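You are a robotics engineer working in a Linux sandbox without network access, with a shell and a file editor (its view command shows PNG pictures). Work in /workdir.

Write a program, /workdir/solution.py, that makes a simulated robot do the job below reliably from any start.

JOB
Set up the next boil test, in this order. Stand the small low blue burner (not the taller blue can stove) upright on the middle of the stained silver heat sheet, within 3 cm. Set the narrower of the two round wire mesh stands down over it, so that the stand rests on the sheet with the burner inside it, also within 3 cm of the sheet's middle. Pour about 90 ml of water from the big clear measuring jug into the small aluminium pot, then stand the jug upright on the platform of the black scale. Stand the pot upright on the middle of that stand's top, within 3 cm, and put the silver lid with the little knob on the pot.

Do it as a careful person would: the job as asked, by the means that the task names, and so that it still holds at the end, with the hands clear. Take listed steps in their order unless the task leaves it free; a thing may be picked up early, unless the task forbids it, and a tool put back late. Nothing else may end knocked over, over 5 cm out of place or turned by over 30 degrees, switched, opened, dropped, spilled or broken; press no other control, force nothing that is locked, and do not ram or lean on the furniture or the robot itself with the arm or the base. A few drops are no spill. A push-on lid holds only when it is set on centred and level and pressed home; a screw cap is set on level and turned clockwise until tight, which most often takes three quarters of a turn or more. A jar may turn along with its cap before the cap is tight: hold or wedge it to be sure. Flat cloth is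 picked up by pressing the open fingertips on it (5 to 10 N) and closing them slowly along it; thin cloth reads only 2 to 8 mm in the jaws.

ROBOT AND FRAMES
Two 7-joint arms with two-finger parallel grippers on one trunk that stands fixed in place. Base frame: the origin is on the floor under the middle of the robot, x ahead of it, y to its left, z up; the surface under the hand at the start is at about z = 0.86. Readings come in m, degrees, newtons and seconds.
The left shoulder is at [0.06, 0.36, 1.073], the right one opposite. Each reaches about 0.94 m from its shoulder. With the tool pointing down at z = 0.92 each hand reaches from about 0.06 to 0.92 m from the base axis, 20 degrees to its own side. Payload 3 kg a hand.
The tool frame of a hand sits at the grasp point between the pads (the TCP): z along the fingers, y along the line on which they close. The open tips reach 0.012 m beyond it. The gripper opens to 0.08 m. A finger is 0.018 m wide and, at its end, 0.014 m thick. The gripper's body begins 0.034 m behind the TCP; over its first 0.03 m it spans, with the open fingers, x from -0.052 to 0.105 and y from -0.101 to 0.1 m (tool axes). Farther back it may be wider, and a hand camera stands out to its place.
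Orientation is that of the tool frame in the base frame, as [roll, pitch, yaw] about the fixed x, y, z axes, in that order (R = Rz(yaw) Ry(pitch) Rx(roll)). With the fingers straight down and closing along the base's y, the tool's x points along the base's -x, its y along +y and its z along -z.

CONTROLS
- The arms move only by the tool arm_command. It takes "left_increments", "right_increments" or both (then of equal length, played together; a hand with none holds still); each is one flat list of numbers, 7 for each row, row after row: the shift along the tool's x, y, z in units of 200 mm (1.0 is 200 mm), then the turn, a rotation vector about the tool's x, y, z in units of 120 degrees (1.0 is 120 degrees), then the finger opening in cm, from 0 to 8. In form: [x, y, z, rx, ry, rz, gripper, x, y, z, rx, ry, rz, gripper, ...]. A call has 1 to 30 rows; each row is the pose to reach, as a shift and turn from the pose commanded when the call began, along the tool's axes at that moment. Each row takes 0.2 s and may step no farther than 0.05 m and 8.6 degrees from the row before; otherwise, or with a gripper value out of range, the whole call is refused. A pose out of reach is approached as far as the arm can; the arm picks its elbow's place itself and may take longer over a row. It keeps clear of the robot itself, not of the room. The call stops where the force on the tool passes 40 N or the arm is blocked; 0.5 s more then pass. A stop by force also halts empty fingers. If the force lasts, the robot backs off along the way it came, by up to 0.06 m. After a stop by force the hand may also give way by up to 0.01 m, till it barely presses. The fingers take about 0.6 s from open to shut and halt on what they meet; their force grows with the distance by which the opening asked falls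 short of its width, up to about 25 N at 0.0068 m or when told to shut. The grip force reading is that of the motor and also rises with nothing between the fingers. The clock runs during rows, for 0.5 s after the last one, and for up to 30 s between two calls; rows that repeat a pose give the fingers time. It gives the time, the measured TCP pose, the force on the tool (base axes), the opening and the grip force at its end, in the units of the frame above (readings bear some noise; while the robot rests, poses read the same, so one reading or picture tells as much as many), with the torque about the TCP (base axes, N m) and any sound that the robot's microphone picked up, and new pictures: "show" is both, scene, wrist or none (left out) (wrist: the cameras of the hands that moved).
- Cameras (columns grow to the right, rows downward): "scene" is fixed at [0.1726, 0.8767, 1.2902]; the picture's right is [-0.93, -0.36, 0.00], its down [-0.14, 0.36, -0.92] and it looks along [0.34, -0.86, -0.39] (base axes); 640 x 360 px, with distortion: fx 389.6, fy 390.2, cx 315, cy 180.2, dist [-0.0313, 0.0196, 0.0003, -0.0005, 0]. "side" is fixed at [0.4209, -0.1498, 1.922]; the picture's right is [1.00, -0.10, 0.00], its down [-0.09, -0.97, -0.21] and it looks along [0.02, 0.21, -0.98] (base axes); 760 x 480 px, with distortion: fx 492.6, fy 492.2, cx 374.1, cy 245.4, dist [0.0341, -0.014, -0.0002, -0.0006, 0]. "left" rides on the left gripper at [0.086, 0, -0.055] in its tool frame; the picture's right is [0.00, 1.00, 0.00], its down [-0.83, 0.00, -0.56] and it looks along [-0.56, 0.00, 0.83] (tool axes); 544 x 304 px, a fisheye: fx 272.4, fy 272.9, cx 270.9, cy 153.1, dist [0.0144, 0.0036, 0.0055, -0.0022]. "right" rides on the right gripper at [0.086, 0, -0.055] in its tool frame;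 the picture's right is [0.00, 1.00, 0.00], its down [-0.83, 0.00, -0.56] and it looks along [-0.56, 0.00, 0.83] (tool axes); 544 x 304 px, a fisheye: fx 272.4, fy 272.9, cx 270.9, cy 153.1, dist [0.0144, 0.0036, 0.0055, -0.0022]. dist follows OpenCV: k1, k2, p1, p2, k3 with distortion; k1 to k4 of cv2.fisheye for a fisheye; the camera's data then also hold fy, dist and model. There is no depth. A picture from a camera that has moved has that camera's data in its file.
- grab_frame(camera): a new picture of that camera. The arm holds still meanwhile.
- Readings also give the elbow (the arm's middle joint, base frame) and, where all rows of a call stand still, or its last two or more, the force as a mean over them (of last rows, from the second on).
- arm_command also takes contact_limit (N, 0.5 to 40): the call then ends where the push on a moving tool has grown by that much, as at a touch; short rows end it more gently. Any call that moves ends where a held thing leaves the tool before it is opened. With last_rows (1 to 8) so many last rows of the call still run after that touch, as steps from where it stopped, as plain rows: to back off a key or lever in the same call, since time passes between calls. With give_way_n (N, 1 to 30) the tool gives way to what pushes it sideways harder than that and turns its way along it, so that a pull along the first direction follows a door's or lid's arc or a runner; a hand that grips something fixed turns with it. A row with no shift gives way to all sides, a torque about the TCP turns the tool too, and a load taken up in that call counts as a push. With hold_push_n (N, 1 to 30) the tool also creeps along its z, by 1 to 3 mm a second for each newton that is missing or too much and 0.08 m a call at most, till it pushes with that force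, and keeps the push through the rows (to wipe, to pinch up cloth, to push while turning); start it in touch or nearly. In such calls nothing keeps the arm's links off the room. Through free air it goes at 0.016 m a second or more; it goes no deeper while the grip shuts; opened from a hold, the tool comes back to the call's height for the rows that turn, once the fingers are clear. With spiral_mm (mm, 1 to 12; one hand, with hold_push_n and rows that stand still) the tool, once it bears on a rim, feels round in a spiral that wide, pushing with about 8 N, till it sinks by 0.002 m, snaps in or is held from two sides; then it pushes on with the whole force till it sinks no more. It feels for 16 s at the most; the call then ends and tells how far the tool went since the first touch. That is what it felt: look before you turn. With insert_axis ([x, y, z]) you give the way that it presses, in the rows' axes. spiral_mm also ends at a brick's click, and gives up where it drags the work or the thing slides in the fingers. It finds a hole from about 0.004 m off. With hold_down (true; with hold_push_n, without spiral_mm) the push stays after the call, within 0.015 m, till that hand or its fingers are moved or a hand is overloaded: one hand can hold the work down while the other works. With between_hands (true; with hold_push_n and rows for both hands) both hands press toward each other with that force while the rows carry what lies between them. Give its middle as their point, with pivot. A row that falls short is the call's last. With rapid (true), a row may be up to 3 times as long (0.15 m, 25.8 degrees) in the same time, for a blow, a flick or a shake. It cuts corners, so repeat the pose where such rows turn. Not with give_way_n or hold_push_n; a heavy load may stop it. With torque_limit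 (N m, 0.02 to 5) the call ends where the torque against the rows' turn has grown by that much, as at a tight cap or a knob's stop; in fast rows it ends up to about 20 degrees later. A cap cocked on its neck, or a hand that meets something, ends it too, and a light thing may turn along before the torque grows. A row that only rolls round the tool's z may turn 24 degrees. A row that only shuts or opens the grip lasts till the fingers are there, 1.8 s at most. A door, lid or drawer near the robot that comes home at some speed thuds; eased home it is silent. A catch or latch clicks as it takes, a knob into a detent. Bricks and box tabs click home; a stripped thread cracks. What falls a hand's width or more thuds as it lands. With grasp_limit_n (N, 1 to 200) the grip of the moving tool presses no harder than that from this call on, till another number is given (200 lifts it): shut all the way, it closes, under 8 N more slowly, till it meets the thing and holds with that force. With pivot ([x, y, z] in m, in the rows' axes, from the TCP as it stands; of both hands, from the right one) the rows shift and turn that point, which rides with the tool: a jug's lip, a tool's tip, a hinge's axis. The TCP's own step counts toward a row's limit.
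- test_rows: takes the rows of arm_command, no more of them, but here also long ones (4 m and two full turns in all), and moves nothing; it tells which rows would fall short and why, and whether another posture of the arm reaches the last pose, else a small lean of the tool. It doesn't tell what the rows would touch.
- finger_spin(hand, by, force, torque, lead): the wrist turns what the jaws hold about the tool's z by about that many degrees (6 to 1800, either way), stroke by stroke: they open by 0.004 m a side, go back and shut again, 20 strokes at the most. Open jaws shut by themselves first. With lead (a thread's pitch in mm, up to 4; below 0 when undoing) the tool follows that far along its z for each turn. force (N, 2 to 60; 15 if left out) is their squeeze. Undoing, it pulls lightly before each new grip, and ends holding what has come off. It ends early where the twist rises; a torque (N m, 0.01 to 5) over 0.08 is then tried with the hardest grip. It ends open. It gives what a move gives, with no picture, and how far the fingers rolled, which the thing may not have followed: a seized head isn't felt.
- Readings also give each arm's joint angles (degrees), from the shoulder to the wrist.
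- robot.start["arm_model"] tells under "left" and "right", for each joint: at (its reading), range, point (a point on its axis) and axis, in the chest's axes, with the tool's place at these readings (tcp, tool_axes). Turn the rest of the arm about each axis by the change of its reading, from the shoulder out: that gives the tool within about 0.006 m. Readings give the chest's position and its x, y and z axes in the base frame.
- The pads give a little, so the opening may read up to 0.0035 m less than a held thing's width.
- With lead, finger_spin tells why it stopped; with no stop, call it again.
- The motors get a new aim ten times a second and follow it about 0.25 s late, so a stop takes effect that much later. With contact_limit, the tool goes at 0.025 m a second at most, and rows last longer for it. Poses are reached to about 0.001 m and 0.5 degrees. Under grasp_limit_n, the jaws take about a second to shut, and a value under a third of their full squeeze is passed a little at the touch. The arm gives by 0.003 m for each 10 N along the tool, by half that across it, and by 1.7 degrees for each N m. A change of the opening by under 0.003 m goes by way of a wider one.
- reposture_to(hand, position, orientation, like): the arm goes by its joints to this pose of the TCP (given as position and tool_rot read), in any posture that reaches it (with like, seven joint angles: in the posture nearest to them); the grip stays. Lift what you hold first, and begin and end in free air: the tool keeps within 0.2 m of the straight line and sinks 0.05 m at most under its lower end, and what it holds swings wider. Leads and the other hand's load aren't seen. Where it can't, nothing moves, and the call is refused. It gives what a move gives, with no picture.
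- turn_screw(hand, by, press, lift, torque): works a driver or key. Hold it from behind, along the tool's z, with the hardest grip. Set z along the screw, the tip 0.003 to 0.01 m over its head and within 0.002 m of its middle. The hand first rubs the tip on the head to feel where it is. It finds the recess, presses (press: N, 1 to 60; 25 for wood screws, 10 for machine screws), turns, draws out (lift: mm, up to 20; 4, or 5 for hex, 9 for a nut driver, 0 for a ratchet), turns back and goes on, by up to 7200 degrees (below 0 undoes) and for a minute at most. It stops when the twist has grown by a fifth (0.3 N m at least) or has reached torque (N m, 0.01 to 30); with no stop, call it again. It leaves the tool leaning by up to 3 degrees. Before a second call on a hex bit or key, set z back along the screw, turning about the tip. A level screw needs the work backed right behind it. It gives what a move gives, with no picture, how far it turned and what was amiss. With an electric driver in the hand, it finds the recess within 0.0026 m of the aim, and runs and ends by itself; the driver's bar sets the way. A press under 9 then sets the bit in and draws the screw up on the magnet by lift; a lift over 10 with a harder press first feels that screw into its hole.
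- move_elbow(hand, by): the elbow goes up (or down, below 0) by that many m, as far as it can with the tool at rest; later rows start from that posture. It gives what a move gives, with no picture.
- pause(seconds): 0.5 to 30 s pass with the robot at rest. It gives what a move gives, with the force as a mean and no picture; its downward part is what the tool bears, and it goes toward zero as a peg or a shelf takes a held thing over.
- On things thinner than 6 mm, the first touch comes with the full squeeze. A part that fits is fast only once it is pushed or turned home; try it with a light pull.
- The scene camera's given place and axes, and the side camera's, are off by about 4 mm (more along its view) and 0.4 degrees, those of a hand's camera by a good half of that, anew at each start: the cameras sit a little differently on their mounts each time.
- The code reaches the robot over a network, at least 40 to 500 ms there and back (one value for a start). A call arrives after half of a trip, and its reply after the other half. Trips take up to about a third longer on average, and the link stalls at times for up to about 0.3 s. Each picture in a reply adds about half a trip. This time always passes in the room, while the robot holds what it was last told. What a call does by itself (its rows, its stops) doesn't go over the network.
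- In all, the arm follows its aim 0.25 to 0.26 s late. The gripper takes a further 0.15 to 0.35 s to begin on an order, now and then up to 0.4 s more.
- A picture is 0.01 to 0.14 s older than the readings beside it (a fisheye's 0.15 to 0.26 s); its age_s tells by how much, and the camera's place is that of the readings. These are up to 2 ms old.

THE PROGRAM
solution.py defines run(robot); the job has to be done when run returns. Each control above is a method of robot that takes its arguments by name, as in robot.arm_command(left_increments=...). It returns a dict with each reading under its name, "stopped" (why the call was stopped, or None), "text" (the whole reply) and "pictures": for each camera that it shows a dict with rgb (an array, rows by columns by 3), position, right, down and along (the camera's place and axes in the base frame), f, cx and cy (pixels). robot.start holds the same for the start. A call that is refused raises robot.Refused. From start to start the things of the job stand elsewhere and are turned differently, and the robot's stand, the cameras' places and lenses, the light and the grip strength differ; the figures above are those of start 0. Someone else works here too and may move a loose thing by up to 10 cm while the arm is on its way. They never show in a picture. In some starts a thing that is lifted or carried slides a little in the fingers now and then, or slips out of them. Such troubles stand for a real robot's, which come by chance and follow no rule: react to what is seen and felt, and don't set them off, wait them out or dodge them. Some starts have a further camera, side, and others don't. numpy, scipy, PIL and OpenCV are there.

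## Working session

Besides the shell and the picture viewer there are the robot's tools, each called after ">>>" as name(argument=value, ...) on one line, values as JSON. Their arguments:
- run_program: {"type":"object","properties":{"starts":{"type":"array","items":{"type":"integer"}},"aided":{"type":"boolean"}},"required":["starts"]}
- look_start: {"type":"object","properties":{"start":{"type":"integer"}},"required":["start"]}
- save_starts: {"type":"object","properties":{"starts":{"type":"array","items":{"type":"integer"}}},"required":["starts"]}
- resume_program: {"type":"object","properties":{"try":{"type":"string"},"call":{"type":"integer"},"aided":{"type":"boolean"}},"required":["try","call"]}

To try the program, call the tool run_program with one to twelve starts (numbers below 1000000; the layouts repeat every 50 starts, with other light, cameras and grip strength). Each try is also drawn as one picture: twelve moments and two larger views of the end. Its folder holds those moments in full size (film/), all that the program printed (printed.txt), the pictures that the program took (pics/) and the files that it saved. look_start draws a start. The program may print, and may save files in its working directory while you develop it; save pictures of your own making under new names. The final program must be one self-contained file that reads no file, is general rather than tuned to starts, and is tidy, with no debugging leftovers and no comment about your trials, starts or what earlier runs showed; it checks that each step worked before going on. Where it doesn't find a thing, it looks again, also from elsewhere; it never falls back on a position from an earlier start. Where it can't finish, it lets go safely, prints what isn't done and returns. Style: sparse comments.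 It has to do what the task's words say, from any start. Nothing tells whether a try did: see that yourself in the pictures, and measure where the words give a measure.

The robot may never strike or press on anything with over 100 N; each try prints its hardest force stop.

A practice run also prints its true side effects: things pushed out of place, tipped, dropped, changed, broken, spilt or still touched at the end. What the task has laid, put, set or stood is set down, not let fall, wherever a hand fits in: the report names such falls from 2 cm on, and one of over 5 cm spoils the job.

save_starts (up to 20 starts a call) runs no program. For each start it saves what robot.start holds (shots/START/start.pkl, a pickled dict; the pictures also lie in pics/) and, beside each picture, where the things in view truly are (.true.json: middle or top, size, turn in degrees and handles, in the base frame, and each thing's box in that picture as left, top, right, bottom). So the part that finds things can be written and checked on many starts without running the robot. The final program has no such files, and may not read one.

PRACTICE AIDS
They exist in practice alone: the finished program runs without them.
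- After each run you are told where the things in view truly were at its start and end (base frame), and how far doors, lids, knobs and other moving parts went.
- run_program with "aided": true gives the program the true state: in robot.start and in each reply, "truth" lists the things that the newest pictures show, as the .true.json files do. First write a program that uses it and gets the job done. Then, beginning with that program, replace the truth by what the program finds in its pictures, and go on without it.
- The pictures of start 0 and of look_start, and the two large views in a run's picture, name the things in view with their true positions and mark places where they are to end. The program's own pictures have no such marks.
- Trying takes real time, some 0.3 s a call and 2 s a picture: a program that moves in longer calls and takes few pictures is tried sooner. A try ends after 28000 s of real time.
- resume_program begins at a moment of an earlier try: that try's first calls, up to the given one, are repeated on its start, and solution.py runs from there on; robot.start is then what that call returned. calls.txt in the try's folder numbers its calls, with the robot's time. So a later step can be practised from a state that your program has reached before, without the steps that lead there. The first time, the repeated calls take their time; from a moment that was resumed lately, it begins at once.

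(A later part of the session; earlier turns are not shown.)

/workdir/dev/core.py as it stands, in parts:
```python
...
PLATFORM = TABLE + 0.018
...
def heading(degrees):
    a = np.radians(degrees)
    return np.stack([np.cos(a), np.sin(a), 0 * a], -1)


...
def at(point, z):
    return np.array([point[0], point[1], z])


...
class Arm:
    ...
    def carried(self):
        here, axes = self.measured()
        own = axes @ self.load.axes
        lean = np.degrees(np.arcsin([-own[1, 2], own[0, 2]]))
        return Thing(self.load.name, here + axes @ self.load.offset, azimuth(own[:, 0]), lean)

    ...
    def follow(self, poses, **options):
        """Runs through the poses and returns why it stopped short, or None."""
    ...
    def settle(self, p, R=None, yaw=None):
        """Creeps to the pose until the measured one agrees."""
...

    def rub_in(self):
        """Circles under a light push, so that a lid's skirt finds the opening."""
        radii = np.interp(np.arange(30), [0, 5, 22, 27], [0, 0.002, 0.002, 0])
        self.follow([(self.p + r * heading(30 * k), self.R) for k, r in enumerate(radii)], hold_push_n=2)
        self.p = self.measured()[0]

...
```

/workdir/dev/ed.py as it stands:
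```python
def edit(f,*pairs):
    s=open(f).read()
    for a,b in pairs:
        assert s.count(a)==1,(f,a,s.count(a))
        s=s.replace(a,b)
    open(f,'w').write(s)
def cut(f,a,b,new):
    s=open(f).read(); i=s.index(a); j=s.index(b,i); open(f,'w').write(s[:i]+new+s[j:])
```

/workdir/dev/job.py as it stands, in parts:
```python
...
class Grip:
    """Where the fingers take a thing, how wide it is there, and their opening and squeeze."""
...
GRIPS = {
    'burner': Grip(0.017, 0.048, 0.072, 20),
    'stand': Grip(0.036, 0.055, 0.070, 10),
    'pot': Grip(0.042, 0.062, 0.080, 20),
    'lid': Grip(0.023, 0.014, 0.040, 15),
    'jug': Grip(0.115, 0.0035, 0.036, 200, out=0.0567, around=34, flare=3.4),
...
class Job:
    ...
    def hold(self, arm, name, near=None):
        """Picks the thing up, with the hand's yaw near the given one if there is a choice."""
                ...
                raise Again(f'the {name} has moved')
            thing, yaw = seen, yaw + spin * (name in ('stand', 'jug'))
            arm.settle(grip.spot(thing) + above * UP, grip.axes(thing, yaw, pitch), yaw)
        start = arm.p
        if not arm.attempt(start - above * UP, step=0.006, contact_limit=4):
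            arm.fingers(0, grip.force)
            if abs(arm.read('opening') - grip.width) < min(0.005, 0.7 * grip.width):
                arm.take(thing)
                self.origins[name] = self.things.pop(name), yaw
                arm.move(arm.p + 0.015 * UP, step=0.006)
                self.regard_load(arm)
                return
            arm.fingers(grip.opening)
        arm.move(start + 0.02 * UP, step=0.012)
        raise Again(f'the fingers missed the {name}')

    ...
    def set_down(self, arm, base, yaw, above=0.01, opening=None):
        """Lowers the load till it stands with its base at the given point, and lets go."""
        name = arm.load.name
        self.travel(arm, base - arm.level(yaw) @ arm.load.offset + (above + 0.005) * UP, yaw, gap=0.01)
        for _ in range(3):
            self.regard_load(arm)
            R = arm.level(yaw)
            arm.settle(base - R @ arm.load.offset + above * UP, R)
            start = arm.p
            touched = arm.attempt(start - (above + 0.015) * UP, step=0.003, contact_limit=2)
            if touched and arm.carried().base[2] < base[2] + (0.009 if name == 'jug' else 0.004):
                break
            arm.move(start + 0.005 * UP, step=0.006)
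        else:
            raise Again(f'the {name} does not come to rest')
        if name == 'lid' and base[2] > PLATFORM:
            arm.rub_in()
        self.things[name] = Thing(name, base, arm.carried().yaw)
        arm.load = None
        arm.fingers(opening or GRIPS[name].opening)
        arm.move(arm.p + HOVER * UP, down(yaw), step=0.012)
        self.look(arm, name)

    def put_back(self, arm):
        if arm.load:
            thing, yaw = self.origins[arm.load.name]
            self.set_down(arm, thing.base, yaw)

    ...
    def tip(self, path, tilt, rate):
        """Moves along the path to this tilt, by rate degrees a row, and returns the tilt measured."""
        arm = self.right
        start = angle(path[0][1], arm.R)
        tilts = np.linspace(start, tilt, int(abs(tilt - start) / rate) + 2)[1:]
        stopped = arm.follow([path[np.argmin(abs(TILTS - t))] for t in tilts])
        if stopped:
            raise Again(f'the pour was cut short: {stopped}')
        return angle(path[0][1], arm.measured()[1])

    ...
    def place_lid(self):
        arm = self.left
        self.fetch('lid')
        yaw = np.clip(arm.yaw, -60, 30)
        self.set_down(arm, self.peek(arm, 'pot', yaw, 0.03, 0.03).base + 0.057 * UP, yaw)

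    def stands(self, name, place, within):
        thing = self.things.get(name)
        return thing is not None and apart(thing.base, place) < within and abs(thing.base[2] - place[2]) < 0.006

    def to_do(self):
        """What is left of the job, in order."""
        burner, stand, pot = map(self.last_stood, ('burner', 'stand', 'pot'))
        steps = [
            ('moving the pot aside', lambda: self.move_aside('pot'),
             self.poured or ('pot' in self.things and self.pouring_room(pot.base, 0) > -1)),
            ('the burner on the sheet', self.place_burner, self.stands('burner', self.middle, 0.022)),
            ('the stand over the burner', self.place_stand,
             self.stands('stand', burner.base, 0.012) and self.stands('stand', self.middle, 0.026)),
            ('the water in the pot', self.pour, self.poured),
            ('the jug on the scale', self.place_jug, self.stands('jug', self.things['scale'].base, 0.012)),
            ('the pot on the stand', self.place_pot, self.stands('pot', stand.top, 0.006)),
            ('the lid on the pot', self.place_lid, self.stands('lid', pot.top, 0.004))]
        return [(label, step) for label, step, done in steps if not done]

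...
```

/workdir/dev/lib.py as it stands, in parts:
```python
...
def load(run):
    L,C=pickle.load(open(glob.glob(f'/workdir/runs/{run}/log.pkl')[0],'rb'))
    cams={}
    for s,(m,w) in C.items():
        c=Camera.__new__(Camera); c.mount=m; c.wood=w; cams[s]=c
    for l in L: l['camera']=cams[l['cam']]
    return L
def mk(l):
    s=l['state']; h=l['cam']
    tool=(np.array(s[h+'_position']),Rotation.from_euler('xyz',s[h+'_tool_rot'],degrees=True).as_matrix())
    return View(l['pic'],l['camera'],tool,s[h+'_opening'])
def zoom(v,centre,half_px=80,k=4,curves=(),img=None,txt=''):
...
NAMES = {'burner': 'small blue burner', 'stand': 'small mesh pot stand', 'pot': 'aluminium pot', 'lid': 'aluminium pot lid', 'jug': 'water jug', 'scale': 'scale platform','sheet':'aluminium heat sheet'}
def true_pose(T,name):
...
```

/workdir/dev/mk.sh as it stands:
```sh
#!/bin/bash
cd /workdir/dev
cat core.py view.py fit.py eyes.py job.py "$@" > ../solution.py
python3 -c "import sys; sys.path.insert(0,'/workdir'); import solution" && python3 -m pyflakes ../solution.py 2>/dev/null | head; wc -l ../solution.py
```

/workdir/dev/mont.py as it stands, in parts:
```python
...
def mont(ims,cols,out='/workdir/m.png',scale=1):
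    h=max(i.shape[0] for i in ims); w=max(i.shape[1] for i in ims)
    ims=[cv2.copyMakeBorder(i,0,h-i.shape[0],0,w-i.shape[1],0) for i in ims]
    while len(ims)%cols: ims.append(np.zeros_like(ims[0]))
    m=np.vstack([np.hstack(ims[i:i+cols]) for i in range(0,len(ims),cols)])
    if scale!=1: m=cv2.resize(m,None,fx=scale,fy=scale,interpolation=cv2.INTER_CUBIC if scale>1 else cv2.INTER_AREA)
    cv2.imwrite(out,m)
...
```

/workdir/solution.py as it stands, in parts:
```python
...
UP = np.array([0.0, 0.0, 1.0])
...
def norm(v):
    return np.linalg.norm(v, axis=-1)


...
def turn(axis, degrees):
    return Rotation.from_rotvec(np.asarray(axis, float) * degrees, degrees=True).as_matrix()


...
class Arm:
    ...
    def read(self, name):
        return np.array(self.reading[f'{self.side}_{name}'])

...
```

```bash
cd /workdir/runs; grep -A40 "== place_lid" 033_start86/dbg.txt | cut -c1-220 | head -50; echo; grep -A45 "== place_lid" 033_start54/dbg.txt | cut -c1-200 | head -48; cat ../dev/mont.py
```

```text
546/1371 == place_lid
553/1381 pic 37 look<hold<fetch
553/1381   fit lid 0.80 shift [ 0.6 -0.3  0. ] err [ 1.2 -0.5  0.5] tilt 0 
558/1390 pic 38 look<hold<fetch
558/1391   fit lid 0.80 shift [-0.  -0.4  0. ] err [ 1.1 -1.   0.5] tilt 0 
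566/1402 fingers 0 0.0148 None
569/1407 pic 39 regard_load<hold<fetch
569/1407   fit lid 0.73 shift [-0.7 -0.5 -0. ] err [ 1.4 -0.2 -0.2] tilt 0 
569/1408   fit lid 0.66 shift [-0.3 -0.5 10.5] err [ 1.8 -0.2 -0.7] tilt 0 
569/1408   fit lid 0.42 shift [ 5.1 -1.7 13.3] err [ 7.1 -1.4 -8.9] tilt 0 
569/1408   fit lid 0.74 shift [0.  0.  0.1] err [ 1.4 -0.1 -0.2] tilt 0 [-1.5  0.7]
576/1421 pic 40 regard_load<look<peek
576/1422   fit lid 0.70 shift [ 0.4 -0.2 -0.2] err [ 1.2 -0.5 -0.2] tilt 0 
576/1422   fit lid 0.63 shift [ 0.5 -0.3 10.6] err [ 1.3 -0.6 -0.5] tilt 0 
576/1422   fit lid 0.46 shift [ 0.8 -0.5 21. ] err [ 1.7 -0.8 -1. ] tilt 0 
576/1422   fit lid 0.70 shift [-0.1  0.   0.1] err [ 1.1 -0.5 -0.1] tilt 0 [-0.3  0.7]
576/1422   fit pot 0.66 shift [-0.1 -0.6  0. ] err [-0.1 -0.8  0.3] -2d tilt 0 
576/1422 set_down lid [683.8 127.9 956. ] -30
580/1432 pic 41 regard_load<set_down<g
580/1432   fit lid 0.63 shift [-0.1  0.1  0.4] err [ 1.4 -0.4 -0.1] tilt 0 
580/1432   fit lid 0.56 shift [-0.5  0.2 11.1] err [ 1.  -0.2 -0.4] tilt 0 
580/1432   fit lid 0.45 shift [0.3 0.9 6.4] err [  1.8   0.4 -16.1] tilt 0 
580/1432   fit lid 0.64 shift [-0.3  0.2  0.2] err [ 1.1 -0.2  0. ] tilt 0 [ 0. -1.]
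592/1461 PUSH 2 [0.6824, 0.1277, 0.9782] [0.8, 0.0, 0.9] [([0.686, 0.128, 0.88], 0), ([0.69, 0.127, 0.928], 0), ([0.681, 0.129, 0.967], 4)]
594/1465 fingers 0.04 0.0395 None
598/1472    MOVED aluminium pot lid [0.684, 0.126, 0.981] -> [0.681, 0.129, 0.967] -85.0 5
598/1472 pic 42 look<set_down<g
598/1473   fit lid 0.62 shift [-1.7  0.5  0. ] err [ 1.1 -0.6 -0.5] tilt 5 
601/1478 end water 88.2 setbacks ['the jug has slid down in the fingers ']

550/1368 == place_lid
558/1377 pic 37 look<hold<fetch
558/1377   fit lid 0.81 shift [ 0.8 -0.2  0. ] err [0.3 0.2 0.5] tilt 0 
563/1387 pic 38 look<hold<fetch
563/1387   fit lid 0.80 shift [0.1 0.  0. ] err [0.4 0.2 0.5] tilt 0 
571/1398 fingers 0 0.015 None
574/1404 pic 39 regard_load<hold<fetch
574/1404   fit lid 0.78 shift [-0.3 -0.   0.8] err [-0.3  0.5  0.4] tilt 0 
574/1404   fit lid 0.69 shift [-0.1  0.  11.4] err [-0.1  0.5 -0. ] tilt 0 
574/1404   fit lid 0.42 shift [ 7.2  2.2 10. ] err [  7.3   2.7 -12.4] tilt 0 
574/1404   fit lid 0.78 shift [0. 0. 0.] err [-0.3  0.5  0.4] tilt 0 [0. 0.]
581/1418 pic 40 regard_load<look<peek
581/1418   fit lid 0.56 shift [-6.  -1.8  1.9] err [-0.3  0.4  1.6] tilt 8 
581/1418   fit lid 0.50 shift [ 1.8  0.8 -1.5] err [  7.5   3.  -12.8] tilt 8 
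581/1419   fit lid 0.46 shift [2.3 1.  8.8] err [  8.    3.2 -13.6] tilt 8 
581/1419   fit lid 0.73 shift [ 0.7 -1.8 -0.2] err [ 0.5 -1.4  1.4] tilt 8 [-9.5 -2.2]
581/1419   fit pot 0.64 shift [-0.1 -0.2  0. ] err [-1.   0.3  0.3] -8d tilt 0 
581/1419 set_down lid [736.  178.8 956. ] 10
584/1427 pic 41 regard_load<set_down<g
584/1427   fit lid 0.67 shift [ 0.3  0.3 -0.4] err [0.2 1.1 0.1] tilt 1 
584/1427   fit lid 0.47 shift [-1.8  0.6  3.3] err [-1.9  1.5 -7.2] tilt 1 
584/1427   fit lid 0.40 shift [ 0.4  0.8 10.1] err [  0.3   1.6 -11.4] tilt 1 
584/1427   fit lid 0.70 shift [-0.2  0.3 -0. ] err [0.  1.4 0.1] tilt 1 [1.3 0.4]
595/1455 PUSH 2 [0.7424, 0.1781, 0.9759] [-0.3, -0.5, 2.1] [([0.736, 0.178, 0.88], 0), ([0.74, 0.175, 0.927], 0), ([0.736, 0.178, 0.966], 2)]
597/1462 fingers 0.04 0.0391 None
600/1473    MOVED small mesh pot stand [0.735, 0.179, 0.88] -> [0.737, 0.176, 0.88] -64.0 0
600/1473    MOVED aluminium pot [0.74, 0.174, 0.928] -> [0.741, 0.169, 0.928] -127.0 0
600/1473    MOVED aluminium pot lid [0.736, 0.177, 0.98] -> [0.737, 0.172, 0.966] -143.0 2
600/1473 pic 42 look<set_down<g
600/1473   fit lid 0.75 shift [ 0.3 -5.7  0. ] err [-0.6  1.1  0.5] tilt 2 
600/1473 == place_lid
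603/1479 pic 43 look<hold<fetch
603/1480   fit lid 0.70 shift [0.  0.2 0. ] err [-0.6  1.3  0.5] tilt 2 
606/1486 pic 44 look<hold<fetch
606/1486   fit lid 0.72 shift [-0.5  0.2  0. ] err [-1.1  1.4  0.5] tilt 2 
614/1502 fingers 0 0.0148 None
617/1509 pic 45 regard_load<hold<fetch
617/1510   fit lid 0.69 shift [ 1.1 -1.   0.3] err [0.3 0.5 0.5] tilt 3 
617/1510   fit lid 0.53 shift [ 1.1 -1.3 -3.8] err [  0.3   0.2 -14.6] tilt 3 
617/1510   fit lid 0.52 shift [ 1.4 -1.3  7. ] err [  0.5   0.2 -14.8] tilt 3 
617/1510   fit lid 0.70 shift [-0.5 -0.   0.1] err [-0.3  0.5  0.6] tilt 3 [1.5 0.8]
621/1521 pic 46 regard_load<look<peek
621/1521   fit lid 0.69 shift [-0.1 -0.7 -0.9] err [ 0.7 -0.5 -0.4] tilt 3 
621/1521   fit lid 0.63 shift [ 0.1 -0.7  9.8] err [ 1.  -0.6 -0.7] tilt 3 
621/1521   fit lid 0.47 shift [ 0.6 -0.8 20.6] err [ 1.5 -0.6 -0.9] tilt 3 
621/1521   fit lid 0.72 shift [-0.6  0.8  1. ] err [0.1 0.3 0.6] tilt 3 [3.7 0.8]
621/1522   fit pot 0.62 shift [ 0.7 -4.9  0. ] err [-1.3  0.3  0.3] -8d tilt 0 
621/1522 set_down lid [736.7 173.9 956. ] -15
import sys,pickle,cv2,glob,numpy as np
def mont(ims,cols,out='/workdir/m.png',scale=1):
    h=max(i.shape[0] for i in ims); w=max(i.shape[1] for i in ims)
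    ims=[cv2.copyMakeBorder(i,0,h-i.shape[0],0,w-i.shape[1],0) for i in ims]
    while len(ims)%cols: ims.append(np.zeros_like(ims[0]))
    m=np.vstack([np.hstack(ims[i:i+cols]) for i in range(0,len(ims),cols)])
    if scale!=1: m=cv2.resize(m,None,fx=scale,fy=scale,interpolation=cv2.INTER_CUBIC if scale>1 else cv2.INTER_AREA)
    cv2.imwrite(out,m)
if __name__=='__main__':
    L,_=pickle.load(open(glob.glob('/workdir/runs/'+sys.argv[1]+'/log.pkl')[0],'rb'))
    idx=eval(sys.argv[2]); cols=int(sys.argv[3]); sc=float(sys.argv[4]) if len(sys.argv)>4 else 1
    ims=[]
    for i in idx:
        if i>=len(L): break
        im=L[i]['pic']['rgb'][...,::-1].copy(); cv2.putText(im,f"{i} {L[i]['tag']}",(3,12),0,0.4,(0,255,255),1); ims.append(im)
    mont(ims,cols,'/workdir/m.png',sc)
```

```bash
cd /workdir/dev; cat > q1.py <<'E'
from lib import *
ims=[]
for r in ['033_start86','033_start88','033_start100','033_start112','028_start78','033_start89']:
    L=load(r); l=L[-1]; v=mk(l); p=true_pose(l['truth'],'lid')
    ims.append(zoom(v,p[:3],100,2.4,txt=r+' '+l['tag']))
mont(ims,3)
E
python3 q1.py; grep -i -E "lid|pot" /workdir/runs/033_start86/printed.txt | head
```

```text
Trying again: the jug has slid down in the fingers
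601/1478 end water 88.2 setbacks ['the jug has slid down in the fingers ']
```

View /workdir/m.png

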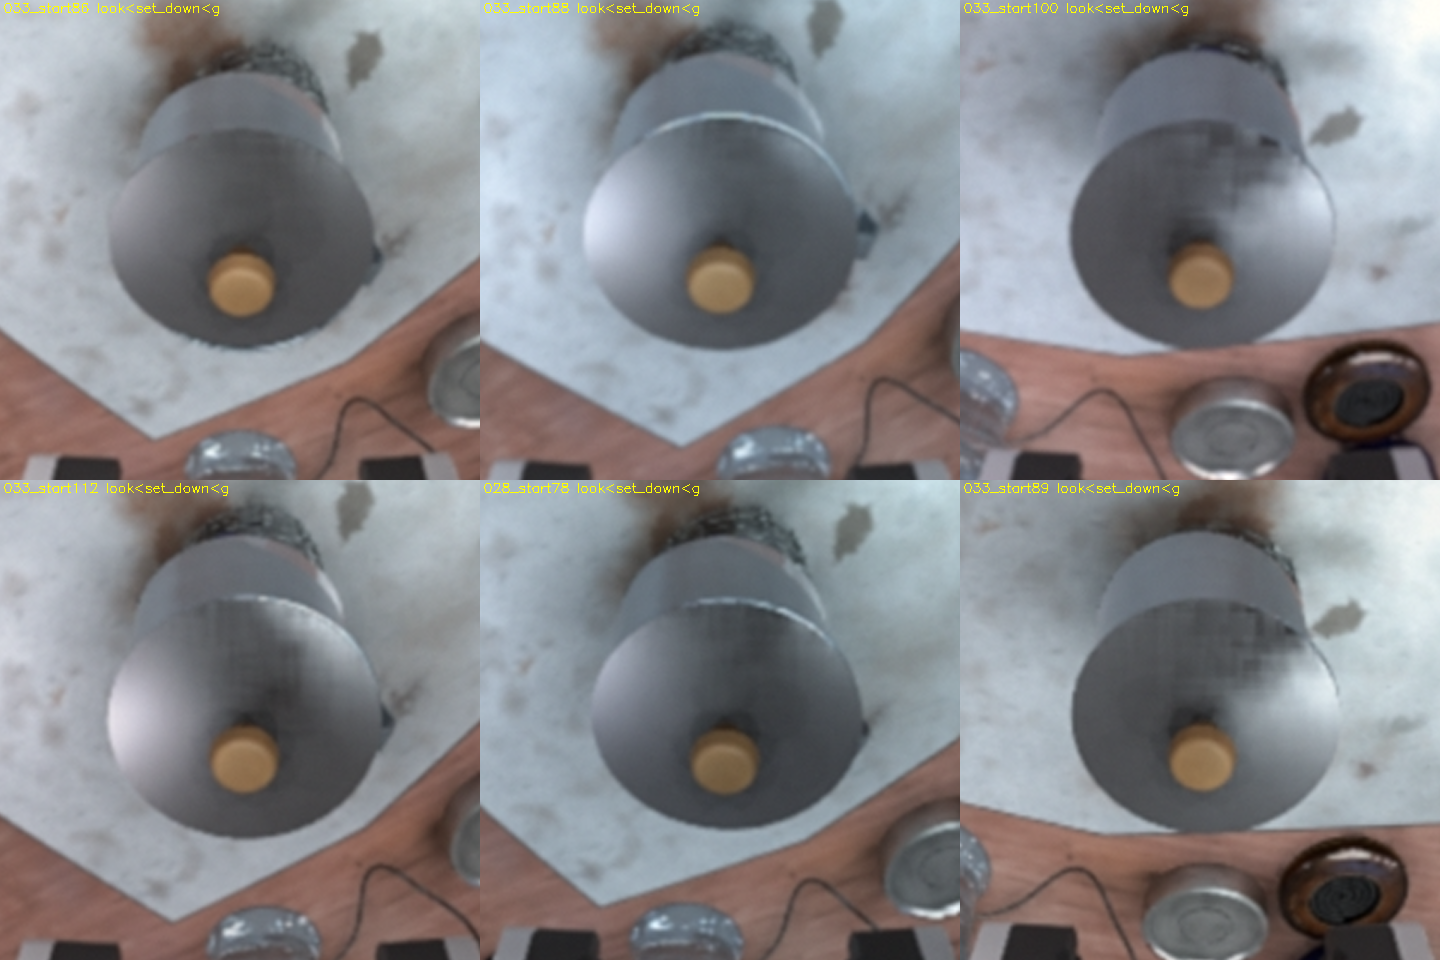

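```bash
cd /workdir/dev; cat > q2.py <<'E'
from lib import *
import re
rows=[]
for d in sorted(glob.glob('/workdir/runs/*')):
    try: C=pickle.load(open(d+'/calls.pkl','rb'))
    except Exception: continue
    src=open(d+'/solution.py').read()
    rub=any(kw.get('hold_push_n') for k,kw,r in C)
    T=None
    for k,kw,r in C[::-1]:
        t={x['name']:x for x in r.get('truth') or []}
        if NAMES['lid'] in t and NAMES['pot'] in t: T=t;break
    if not T or T[NAMES['lid']]['centre'][2]<0.95: continue
    lid=T[NAMES['lid']]; pot=true_pose(T,'pot')
    off=(np.array(lid['centre'])-pot[:3])[:2]*1000
    o=turn(UP,-pot[3])[:2,:2]@off
    rows.append((rub,d.split('/')[-1],o,lid['centre'][2],lid.get('tilt'),lid['yaw']-pot[3]))
for rub in (False,True):
    R=[r for r in rows if r[0]==rub]
    O=np.array([r[2] for r in R]); print(rub,len(R),'mean',O.mean(0),'sd',O.std(0))
    from collections import Counter
    print(Counter((r[3],r[4]) for r in R))
    for r in R:
        if norm(r[2]-O.mean(0))>1.8 or r[3]>0.9665 or r[4]>4: print('  ',r[1:])
E
python3 q2.py
```

```text
False 4 mean [-1.43 -0.85] sd [0.28 0.78]
Counter({(0.966, 4): 1, (0.966, 3): 1, (0.967, 5): 1, (0.967, 4): 1})
   ('015_start24', array([-1.2 , -0.14]), 0.967, 5, np.float64(-174.0))
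   ('015_start35', array([-1.12, -0.06]), 0.967, 4, np.float64(123.0))
True 80 mean [-1.42 -1.37] sd [0.49 0.61]
Counter({(0.966, 3): 45, (0.966, 2): 20, (0.966, 1): 10, (0.966, 4): 2, (0.967, 4): 1, (0.966, 0): 1, (0.967, 5): 1})
   ('024_start32', array([-1.38, -0.46]), 0.967, 4, np.float64(62.0))
   ('033_start86', array([-2.96,  2.51]), 0.967, 5, np.float64(-121.0))
```

```bash
cd /workdir/dev; cat > q3.py <<'E'
from lib import *
for run in sys.argv[1:]:
    C=pickle.load(open(f'/workdir/runs/{run}/calls.pkl','rb'))
    i=[n for n,(k,kw,r) in enumerate(C) if kw.get('hold_push_n')][0]
    print(run)
    for k,kw,r in C[i-3:i+4]:
        t={x['name']:x for x in r.get('truth') or []}
        print(' ',k[:5],{a:b for a,b in kw.items() if 'incr' not in a},r.get('left_position'),r.get('left_tool_rot'),r.get('left_wrist_force'),[(t[NAMES[n]]['centre'],t[NAMES[n]]['yaw'],t[NAMES[n]].get('tilt')) for n in ('lid','pot') if NAMES[n] in t])
E
python3 q3.py 033_start54 033_start86 024_start32 033_start88
```

```text
033_start54
  grab_ {'camera': 'left'} None None None [([0.736, 0.177, 0.98], -143.0, 1), ([0.74, 0.174, 0.928], -127.0, 0)]
  arm_c {} [0.7423, 0.1778, 0.986] [170.7, -0.3, -169.9] [0.0, -0.6, 0.1] [([0.736, 0.177, 0.976], -143.0, 1), ([0.74, 0.174, 0.928], -127.0, 0)]
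  arm_c {'contact_limit': 2} [0.7426, 0.1776, 0.9761] [170.8, -0.3, -169.9] [0.1, -0.5, 0.3] [([0.736, 0.177, 0.966], -143.0, 2), ([0.74, 0.174, 0.928], -127.0, 0)]
  arm_c {'hold_push_n': 2} [0.7424, 0.1781, 0.9759] [170.8, -0.3, -169.9] [-0.3, -0.5, 2.1] [([0.736, 0.178, 0.966], -143.0, 2), ([0.74, 0.175, 0.927], -127.0, 0)]
  arm_c {'grasp_limit_n': 200} [0.7427, 0.1787, 0.9785] [171.0, -0.2, -169.8] [-0.1, 1.8, 7.2] [([0.738, 0.168, 0.968], -143.0, 8), ([0.742, 0.168, 0.93], -127.0, 5)]
  arm_c {} [0.7415, 0.1763, 1.0409] [179.6, -0.2, -170.0] [-0.1, 0.0, -0.2] [([0.737, 0.172, 0.966], -143.0, 2), ([0.741, 0.169, 0.928], -127.0, 0)]
  pause {'seconds': 0.5} [0.7415, 0.1761, 1.0406] [179.6, -0.2, -170.0] [-0.2, 0.3, 0.7] [([0.737, 0.172, 0.966], -143.0, 2), ([0.741, 0.169, 0.928], -127.0, 0)]
033_start86
  arm_c {} [0.6844, 0.1273, 0.9884] [179.9, 0.0, 149.9] [0.7, -0.3, 0.9] [([0.683, 0.128, 0.977], -84.0, 0), ([0.689, 0.127, 0.928], -89.0, 0)]
  arm_c {} [0.6838, 0.1279, 0.9892] [-179.7, -0.1, 150.2] [0.4, -0.2, 0.6] [([0.682, 0.129, 0.977], -84.0, 0), ([0.689, 0.127, 0.928], -89.0, 0)]
  arm_c {'contact_limit': 2} [0.6824, 0.1287, 0.9789] [-179.7, -0.1, 150.1] [0.2, -0.8, 0.8] [([0.681, 0.13, 0.967], -84.0, 4), ([0.689, 0.127, 0.928], -89.0, 0)]
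  arm_c {'hold_push_n': 2} [0.6824, 0.1277, 0.9782] [-179.8, -0.4, 150.1] [0.8, 0.0, 0.9] [([0.681, 0.129, 0.967], -85.0, 4), ([0.69, 0.127, 0.928], -89.0, 0)]
  arm_c {'grasp_limit_n': 200} [0.6824, 0.1277, 0.9782] [-179.8, -0.4, 150.1] [-0.8, 0.1, 0.0] [([0.681, 0.129, 0.967], -85.0, 5), ([0.69, 0.127, 0.928], -89.0, 0)]
  arm_c {} [0.683, 0.1273, 1.043] [179.7, -0.1, 150.1] [1.2, 0.5, 0.0] [([0.681, 0.129, 0.967], -85.0, 5), ([0.69, 0.127, 0.928], -89.0, 0)]
  pause {'seconds': 0.5} [0.6829, 0.1274, 1.0426] [179.7, -0.1, 150.1] [-0.8, 0.0, 0.5] [([0.681, 0.129, 0.967], -85.0, 5), ([0.69, 0.127, 0.928], -89.0, 0)]
024_start32
  arm_c {} [0.686, 0.1769, 0.9889] [179.8, 0.3, -165.1] [0.7, -0.4, -0.6] [([0.686, 0.177, 0.977], 103.0, 0), ([0.693, 0.177, 0.928], -85.0, 0)]
  arm_c {} [0.6867, 0.178, 0.9888] [179.8, 0.3, -165.0] [0.0, 0.2, 0.3] [([0.686, 0.178, 0.977], 103.0, 0), ([0.693, 0.177, 0.928], -85.0, 0)]
  arm_c {'contact_limit': 2} [0.6864, 0.1773, 0.9789] [179.8, 0.3, -165.0] [0.6, 0.1, 1.3] [([0.686, 0.177, 0.967], 103.0, 1), ([0.693, 0.177, 0.928], -85.0, 0)]
  arm_c {'hold_push_n': 2} [0.6864, 0.1779, 0.9779] [179.8, 0.3, -165.0] [0.2, -0.6, 2.4] [([0.686, 0.178, 0.967], 102.0, 4), ([0.692, 0.178, 0.927], -84.0, 1)]
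  arm_c {'grasp_limit_n': 200} [0.6856, 0.1771, 0.9779] [179.8, 0.3, -164.5] [0.2, 0.6, -0.7] [([0.686, 0.178, 0.967], 103.0, 4), ([0.692, 0.178, 0.928], -84.0, 0)]
  arm_c {} [0.6856, 0.1774, 1.0427] [-179.9, -0.1, -164.5] [0.2, 0.1, -0.1] [([0.686, 0.178, 0.967], 103.0, 4), ([0.692, 0.178, 0.928], -84.0, 0)]
  pause {'seconds': 0.5} [0.6856, 0.1776, 1.0427] [-179.9, -0.1, -164.5] [0.2, -0.2, -0.6] [([0.686, 0.178, 0.967], 103.0, 4), ([0.692, 0.178, 0.928], -84.0, 0)]
033_start88
  arm_c {} [0.687, 0.1788, 0.9892] [180.0, 0.0, 139.7] [0.4, 0.6, 0.0] [([0.686, 0.179, 0.976], -45.0, 0), ([0.692, 0.178, 0.928], -90.0, 0)]
  arm_c {} [0.686, 0.179, 0.9878] [-180.0, 0.0, 140.2] [-0.4, -0.8, -1.3] [([0.685, 0.179, 0.975], -45.0, 0), ([0.692, 0.178, 0.928], -90.0, 0)]
  arm_c {'contact_limit': 2} [0.6861, 0.1788, 0.9802] [-180.0, 0.0, 140.2] [-0.4, -0.8, 0.0] [([0.686, 0.179, 0.967], -45.0, 2), ([0.692, 0.178, 0.928], -90.0, 0)]
  arm_c {'hold_push_n': 2} [0.6863, 0.179, 0.9786] [-180.0, 0.0, 140.2] [0.2, 0.6, 2.9] [([0.686, 0.18, 0.966], -45.0, 3), ([0.691, 0.18, 0.927], -90.0, 0)]
  arm_c {'grasp_limit_n': 200} [0.6866, 0.1789, 0.9774] [-180.0, 0.0, 140.2] [-0.9, 0.5, 0.2] [([0.686, 0.179, 0.966], -45.0, 3), ([0.691, 0.18, 0.928], -90.0, 0)]
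  arm_c {} [0.686, 0.1788, 1.0433] [179.9, 0.1, 139.7] [-0.9, 0.3, -0.6] [([0.686, 0.179, 0.966], -45.0, 3), ([0.691, 0.18, 0.928], -90.0, 0)]
  pause {'seconds': 0.5} [0.6862, 0.1782, 1.0428] [180.0, 0.0, 139.7] [-0.3, 0.6, 0.2] [([0.686, 0.179, 0.966], -45.0, 3), ([0.691, 0.18, 0.928], -90.0, 0)]
```

```bash
cd /workdir/runs; for r in 033_start86 033_start88; do echo $r; sed -n '/== pour/,/== place_pot/p' $r/dbg.txt | grep -E "pic|fit jug|SETB|==|set_down|fingers" | cut -c1-120 | head -48; done
```

```text
033_start86
193/379 == pour
208/400 pic 25 look<hold<pour
208/400   fit jug 0.70 shift [0.8 0.8 0. ] err [0.1 0.2 0.3] 0d tilt 0 
214/408 pic 26 look<hold<pour
214/409   fit jug 0.67 shift [ 0.2 -0.1  0. ] err [0.4 0.1 0.3] 0d tilt 0 
222/421 fingers 0 0.0034 None
225/427 pic 27 regard_load<hold<pour
225/428   fit jug 0.59 shift [ -1.3  -0.7 -11.9] err [-1.3 -0.6 -0.6] -0d tilt 1 
225/428   fit jug 0.67 shift [-1.4 -0.6 -1. ] err [-1.4 -0.4 -0.7] -0d tilt 1 
225/428   fit jug 0.61 shift [-1.4 -0.5  9.9] err [-1.4 -0.3 -0.7] -0d tilt 1 
225/428 SETBACK the jug has slid down in the fingers 
228/433 == pour
327/610 pic 28 regard_load<look<pour
327/610   fit jug 0.59 shift [ 0.6 -2.5 -0.7] err [ 1.3 -1.9 -1.6] -0d tilt 0 
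327/611   fit jug 0.54 shift [ 0.8 -2.4 10.2] err [ 1.4 -1.9 -1.7] -0d tilt 0 
327/611   fit jug 0.32 shift [-1.4 -3.4 -6. ] err [ -0.8  -2.8 -28.9] -0d tilt 0 
482/1243 == place_jug
482/1243 set_down jug [ 512.3 -320.4  878. ] 35
487/1256 pic 29 regard_load<set_down<g
487/1256   fit jug 0.59 shift [-0.4  1.   0.5] err [ 1.2 -0.4 -0.9] -0d tilt 0 
487/1257   fit jug 0.52 shift [ 0.6  0.5 10.5] err [ 2.1 -0.9 -1.8] -0d tilt 0 
487/1257   fit jug 0.38 shift [-1.5  0.4 -5.7] err [ -0.  -1. -29.] -0d tilt 0 
495/1273 fingers 0.036 0.0357 None
499/1280 pic 30 look<set_down<g
499/1280   fit jug 0.59 shift [-0.3 -1.   0. ] err [-0.2 -2.   0.3] -0d tilt 0 
499/1280 == place_pot
033_start88
204/400 == pour
217/418 pic 25 look<hold<pour
217/418   fit jug 0.65 shift [-0.3  0.5  0. ] err [-0.5  1.6  0.3] 0d tilt 0 
223/428 pic 26 look<hold<pour
223/428   fit jug 0.62 shift [ 0.1 -0.1  0. ] err [-0.5  1.6  0.3] -1d tilt 0 
232/439 fingers 0 0.003 None
235/447 pic 27 regard_load<hold<pour
235/447   fit jug 0.63 shift [-0.5  3.4 -0.4] err [ 0.   1.9 -0.6] -0d tilt 1 
235/447   fit jug 0.57 shift [-0.2  3.  10.5] err [ 0.4  1.5 -0.7] -0d tilt 1 
235/447   fit jug 0.35 shift [ 5.9  1.  -0.1] err [  6.5  -0.6 -22.3] -0d tilt 1 
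335/656 pic 28 regard_load<look<pour
335/656   fit jug 0.33 shift [1.7 1.5 3.6] err [ 2.   4.1 29. ] -0d tilt 0 
335/656   fit jug 0.47 shift [  0.1  -1.2 -15.3] err [ 0.4  1.4 -0.9] -0d tilt 0 
335/656   fit jug 0.57 shift [ 0.9 -2.  -4.6] err [ 1.2  0.6 -1.3] -0d tilt 0 
335/656 SETBACK the jug has slid down in the fingers 
338/664 == pour
405/801 pic 29 regard_load<look<pour
405/801   fit jug 0.57 shift [ 0.3 -0.1 -0.2] err [ 1.7  0.6 -1.5] -0d tilt 0 
405/801   fit jug 0.52 shift [ 0.3 -0.  10.8] err [ 1.6  0.7 -1.5] -0d tilt 0 
405/801   fit jug 0.34 shift [2.3 0.5 9. ] err [  3.7   1.2 -14.2] -0d tilt 0 
566/1443 == place_jug
566/1443 set_down jug [ 512.6 -269.1  878. ] 30
572/1459 pic 30 regard_load<set_down<g
572/1459   fit jug 0.55 shift [-1.4  0.4  0.1] err [ 0.1  1.1 -1.5] -0d tilt 1 
572/1460   fit jug 0.49 shift [0.4 1.5 7.5] err [ 1.8  2.1 -5.1] -0d tilt 1 
572/1460   fit jug 0.35 shift [0.6 1.  0. ] err [  2.1   1.6 -23.6] -0d tilt 1 
580/1474 fingers 0.036 0.0359 None
584/1483 pic 31 look<set_down<g
584/1483   fit jug 0.52 shift [-0.1  0.3  0. ] err [0.6 1.6 0.3] -0d tilt 0 
584/1483 == place_pot
```

```bash
cd /workdir/dev; for f in core view fit eyes job; do cp $f.py old/${f}_033.py; done; cat > e9.py <<'E'
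from ed import *
edit('core.py',
('''    def rub_in(self):
        """Circles under a light push, so that a lid's skirt finds the opening."""
        radii = np.interp(np.arange(30), [0, 5, 22, 27], [0, 0.002, 0.002, 0])
        self.follow([(self.p + r * heading(30 * k), self.R) for k, r in enumerate(radii)], hold_push_n=2)
''','''    def rub_in(self, centre):
        """Circles under a light push, so that a lid's skirt finds the opening."""
        radii = np.interp(np.arange(30), [0, 5, 21, 28], [0, 0.0025, 0.0025, 0])
        circles = [(at(centre, self.p[2]) + r * heading(35 * k), self.R) for k, r in enumerate(radii)]
        self.follow(circles, hold_push_n=2)
'''))
edit('job.py',
("            arm.rub_in()\n","            arm.rub_in(aimed)\n"),
("""            arm.settle(base - R @ arm.load.offset + above * UP, R)
""","""            aimed = base - R @ arm.load.offset
            arm.settle(aimed + above * UP, R)
"""),
("""        if name == 'lid' and base[2] > PLATFORM:
""","""        if name == 'lid' and base[2] > PLATFORM:
"""),
("'lid': Grip(0.023, 0.014, 0.040, 15),","'lid': Grip(0.023, 0.014, 0.040, 15),"),
("""                self.origins[name] = self.things.pop(name), yaw
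""","""                del self.things[name]
                if thing.base[2] < PLATFORM or name not in self.origins:
                    self.origins[name] = thing, yaw
"""),
(".base + 0.057 * UP, yaw)",".base + 0.057 * UP, yaw, opening=0.024)"),
("self.stands('pot', stand.top, 0.006)","self.stands('pot', stand.top, 0.012)"),
("self.stands('lid', pot.top, 0.004)","self.stands('lid', pot.top, 0.005)"),
("""        arm = self.right
        self.hold(arm, 'jug')
        pot = self.things['pot']
""","""        arm = self.right
        if arm.load and arm.p[2] - arm.carried().base[2] > GRIPS['jug'].height + 0.015:
            self.put_back(arm)
        self.hold(arm, 'jug')
        pot = self.things['pot']
"""))
E
python3 e9.py && ./mk.sh aid.py; grep -n "rub_in" *.py | grep -v "^e[0-9]"
```

```text
1362 ../solution.py
core.py:260:    def rub_in(self, centre):
job.py:348:            arm.rub_in(aimed)
```

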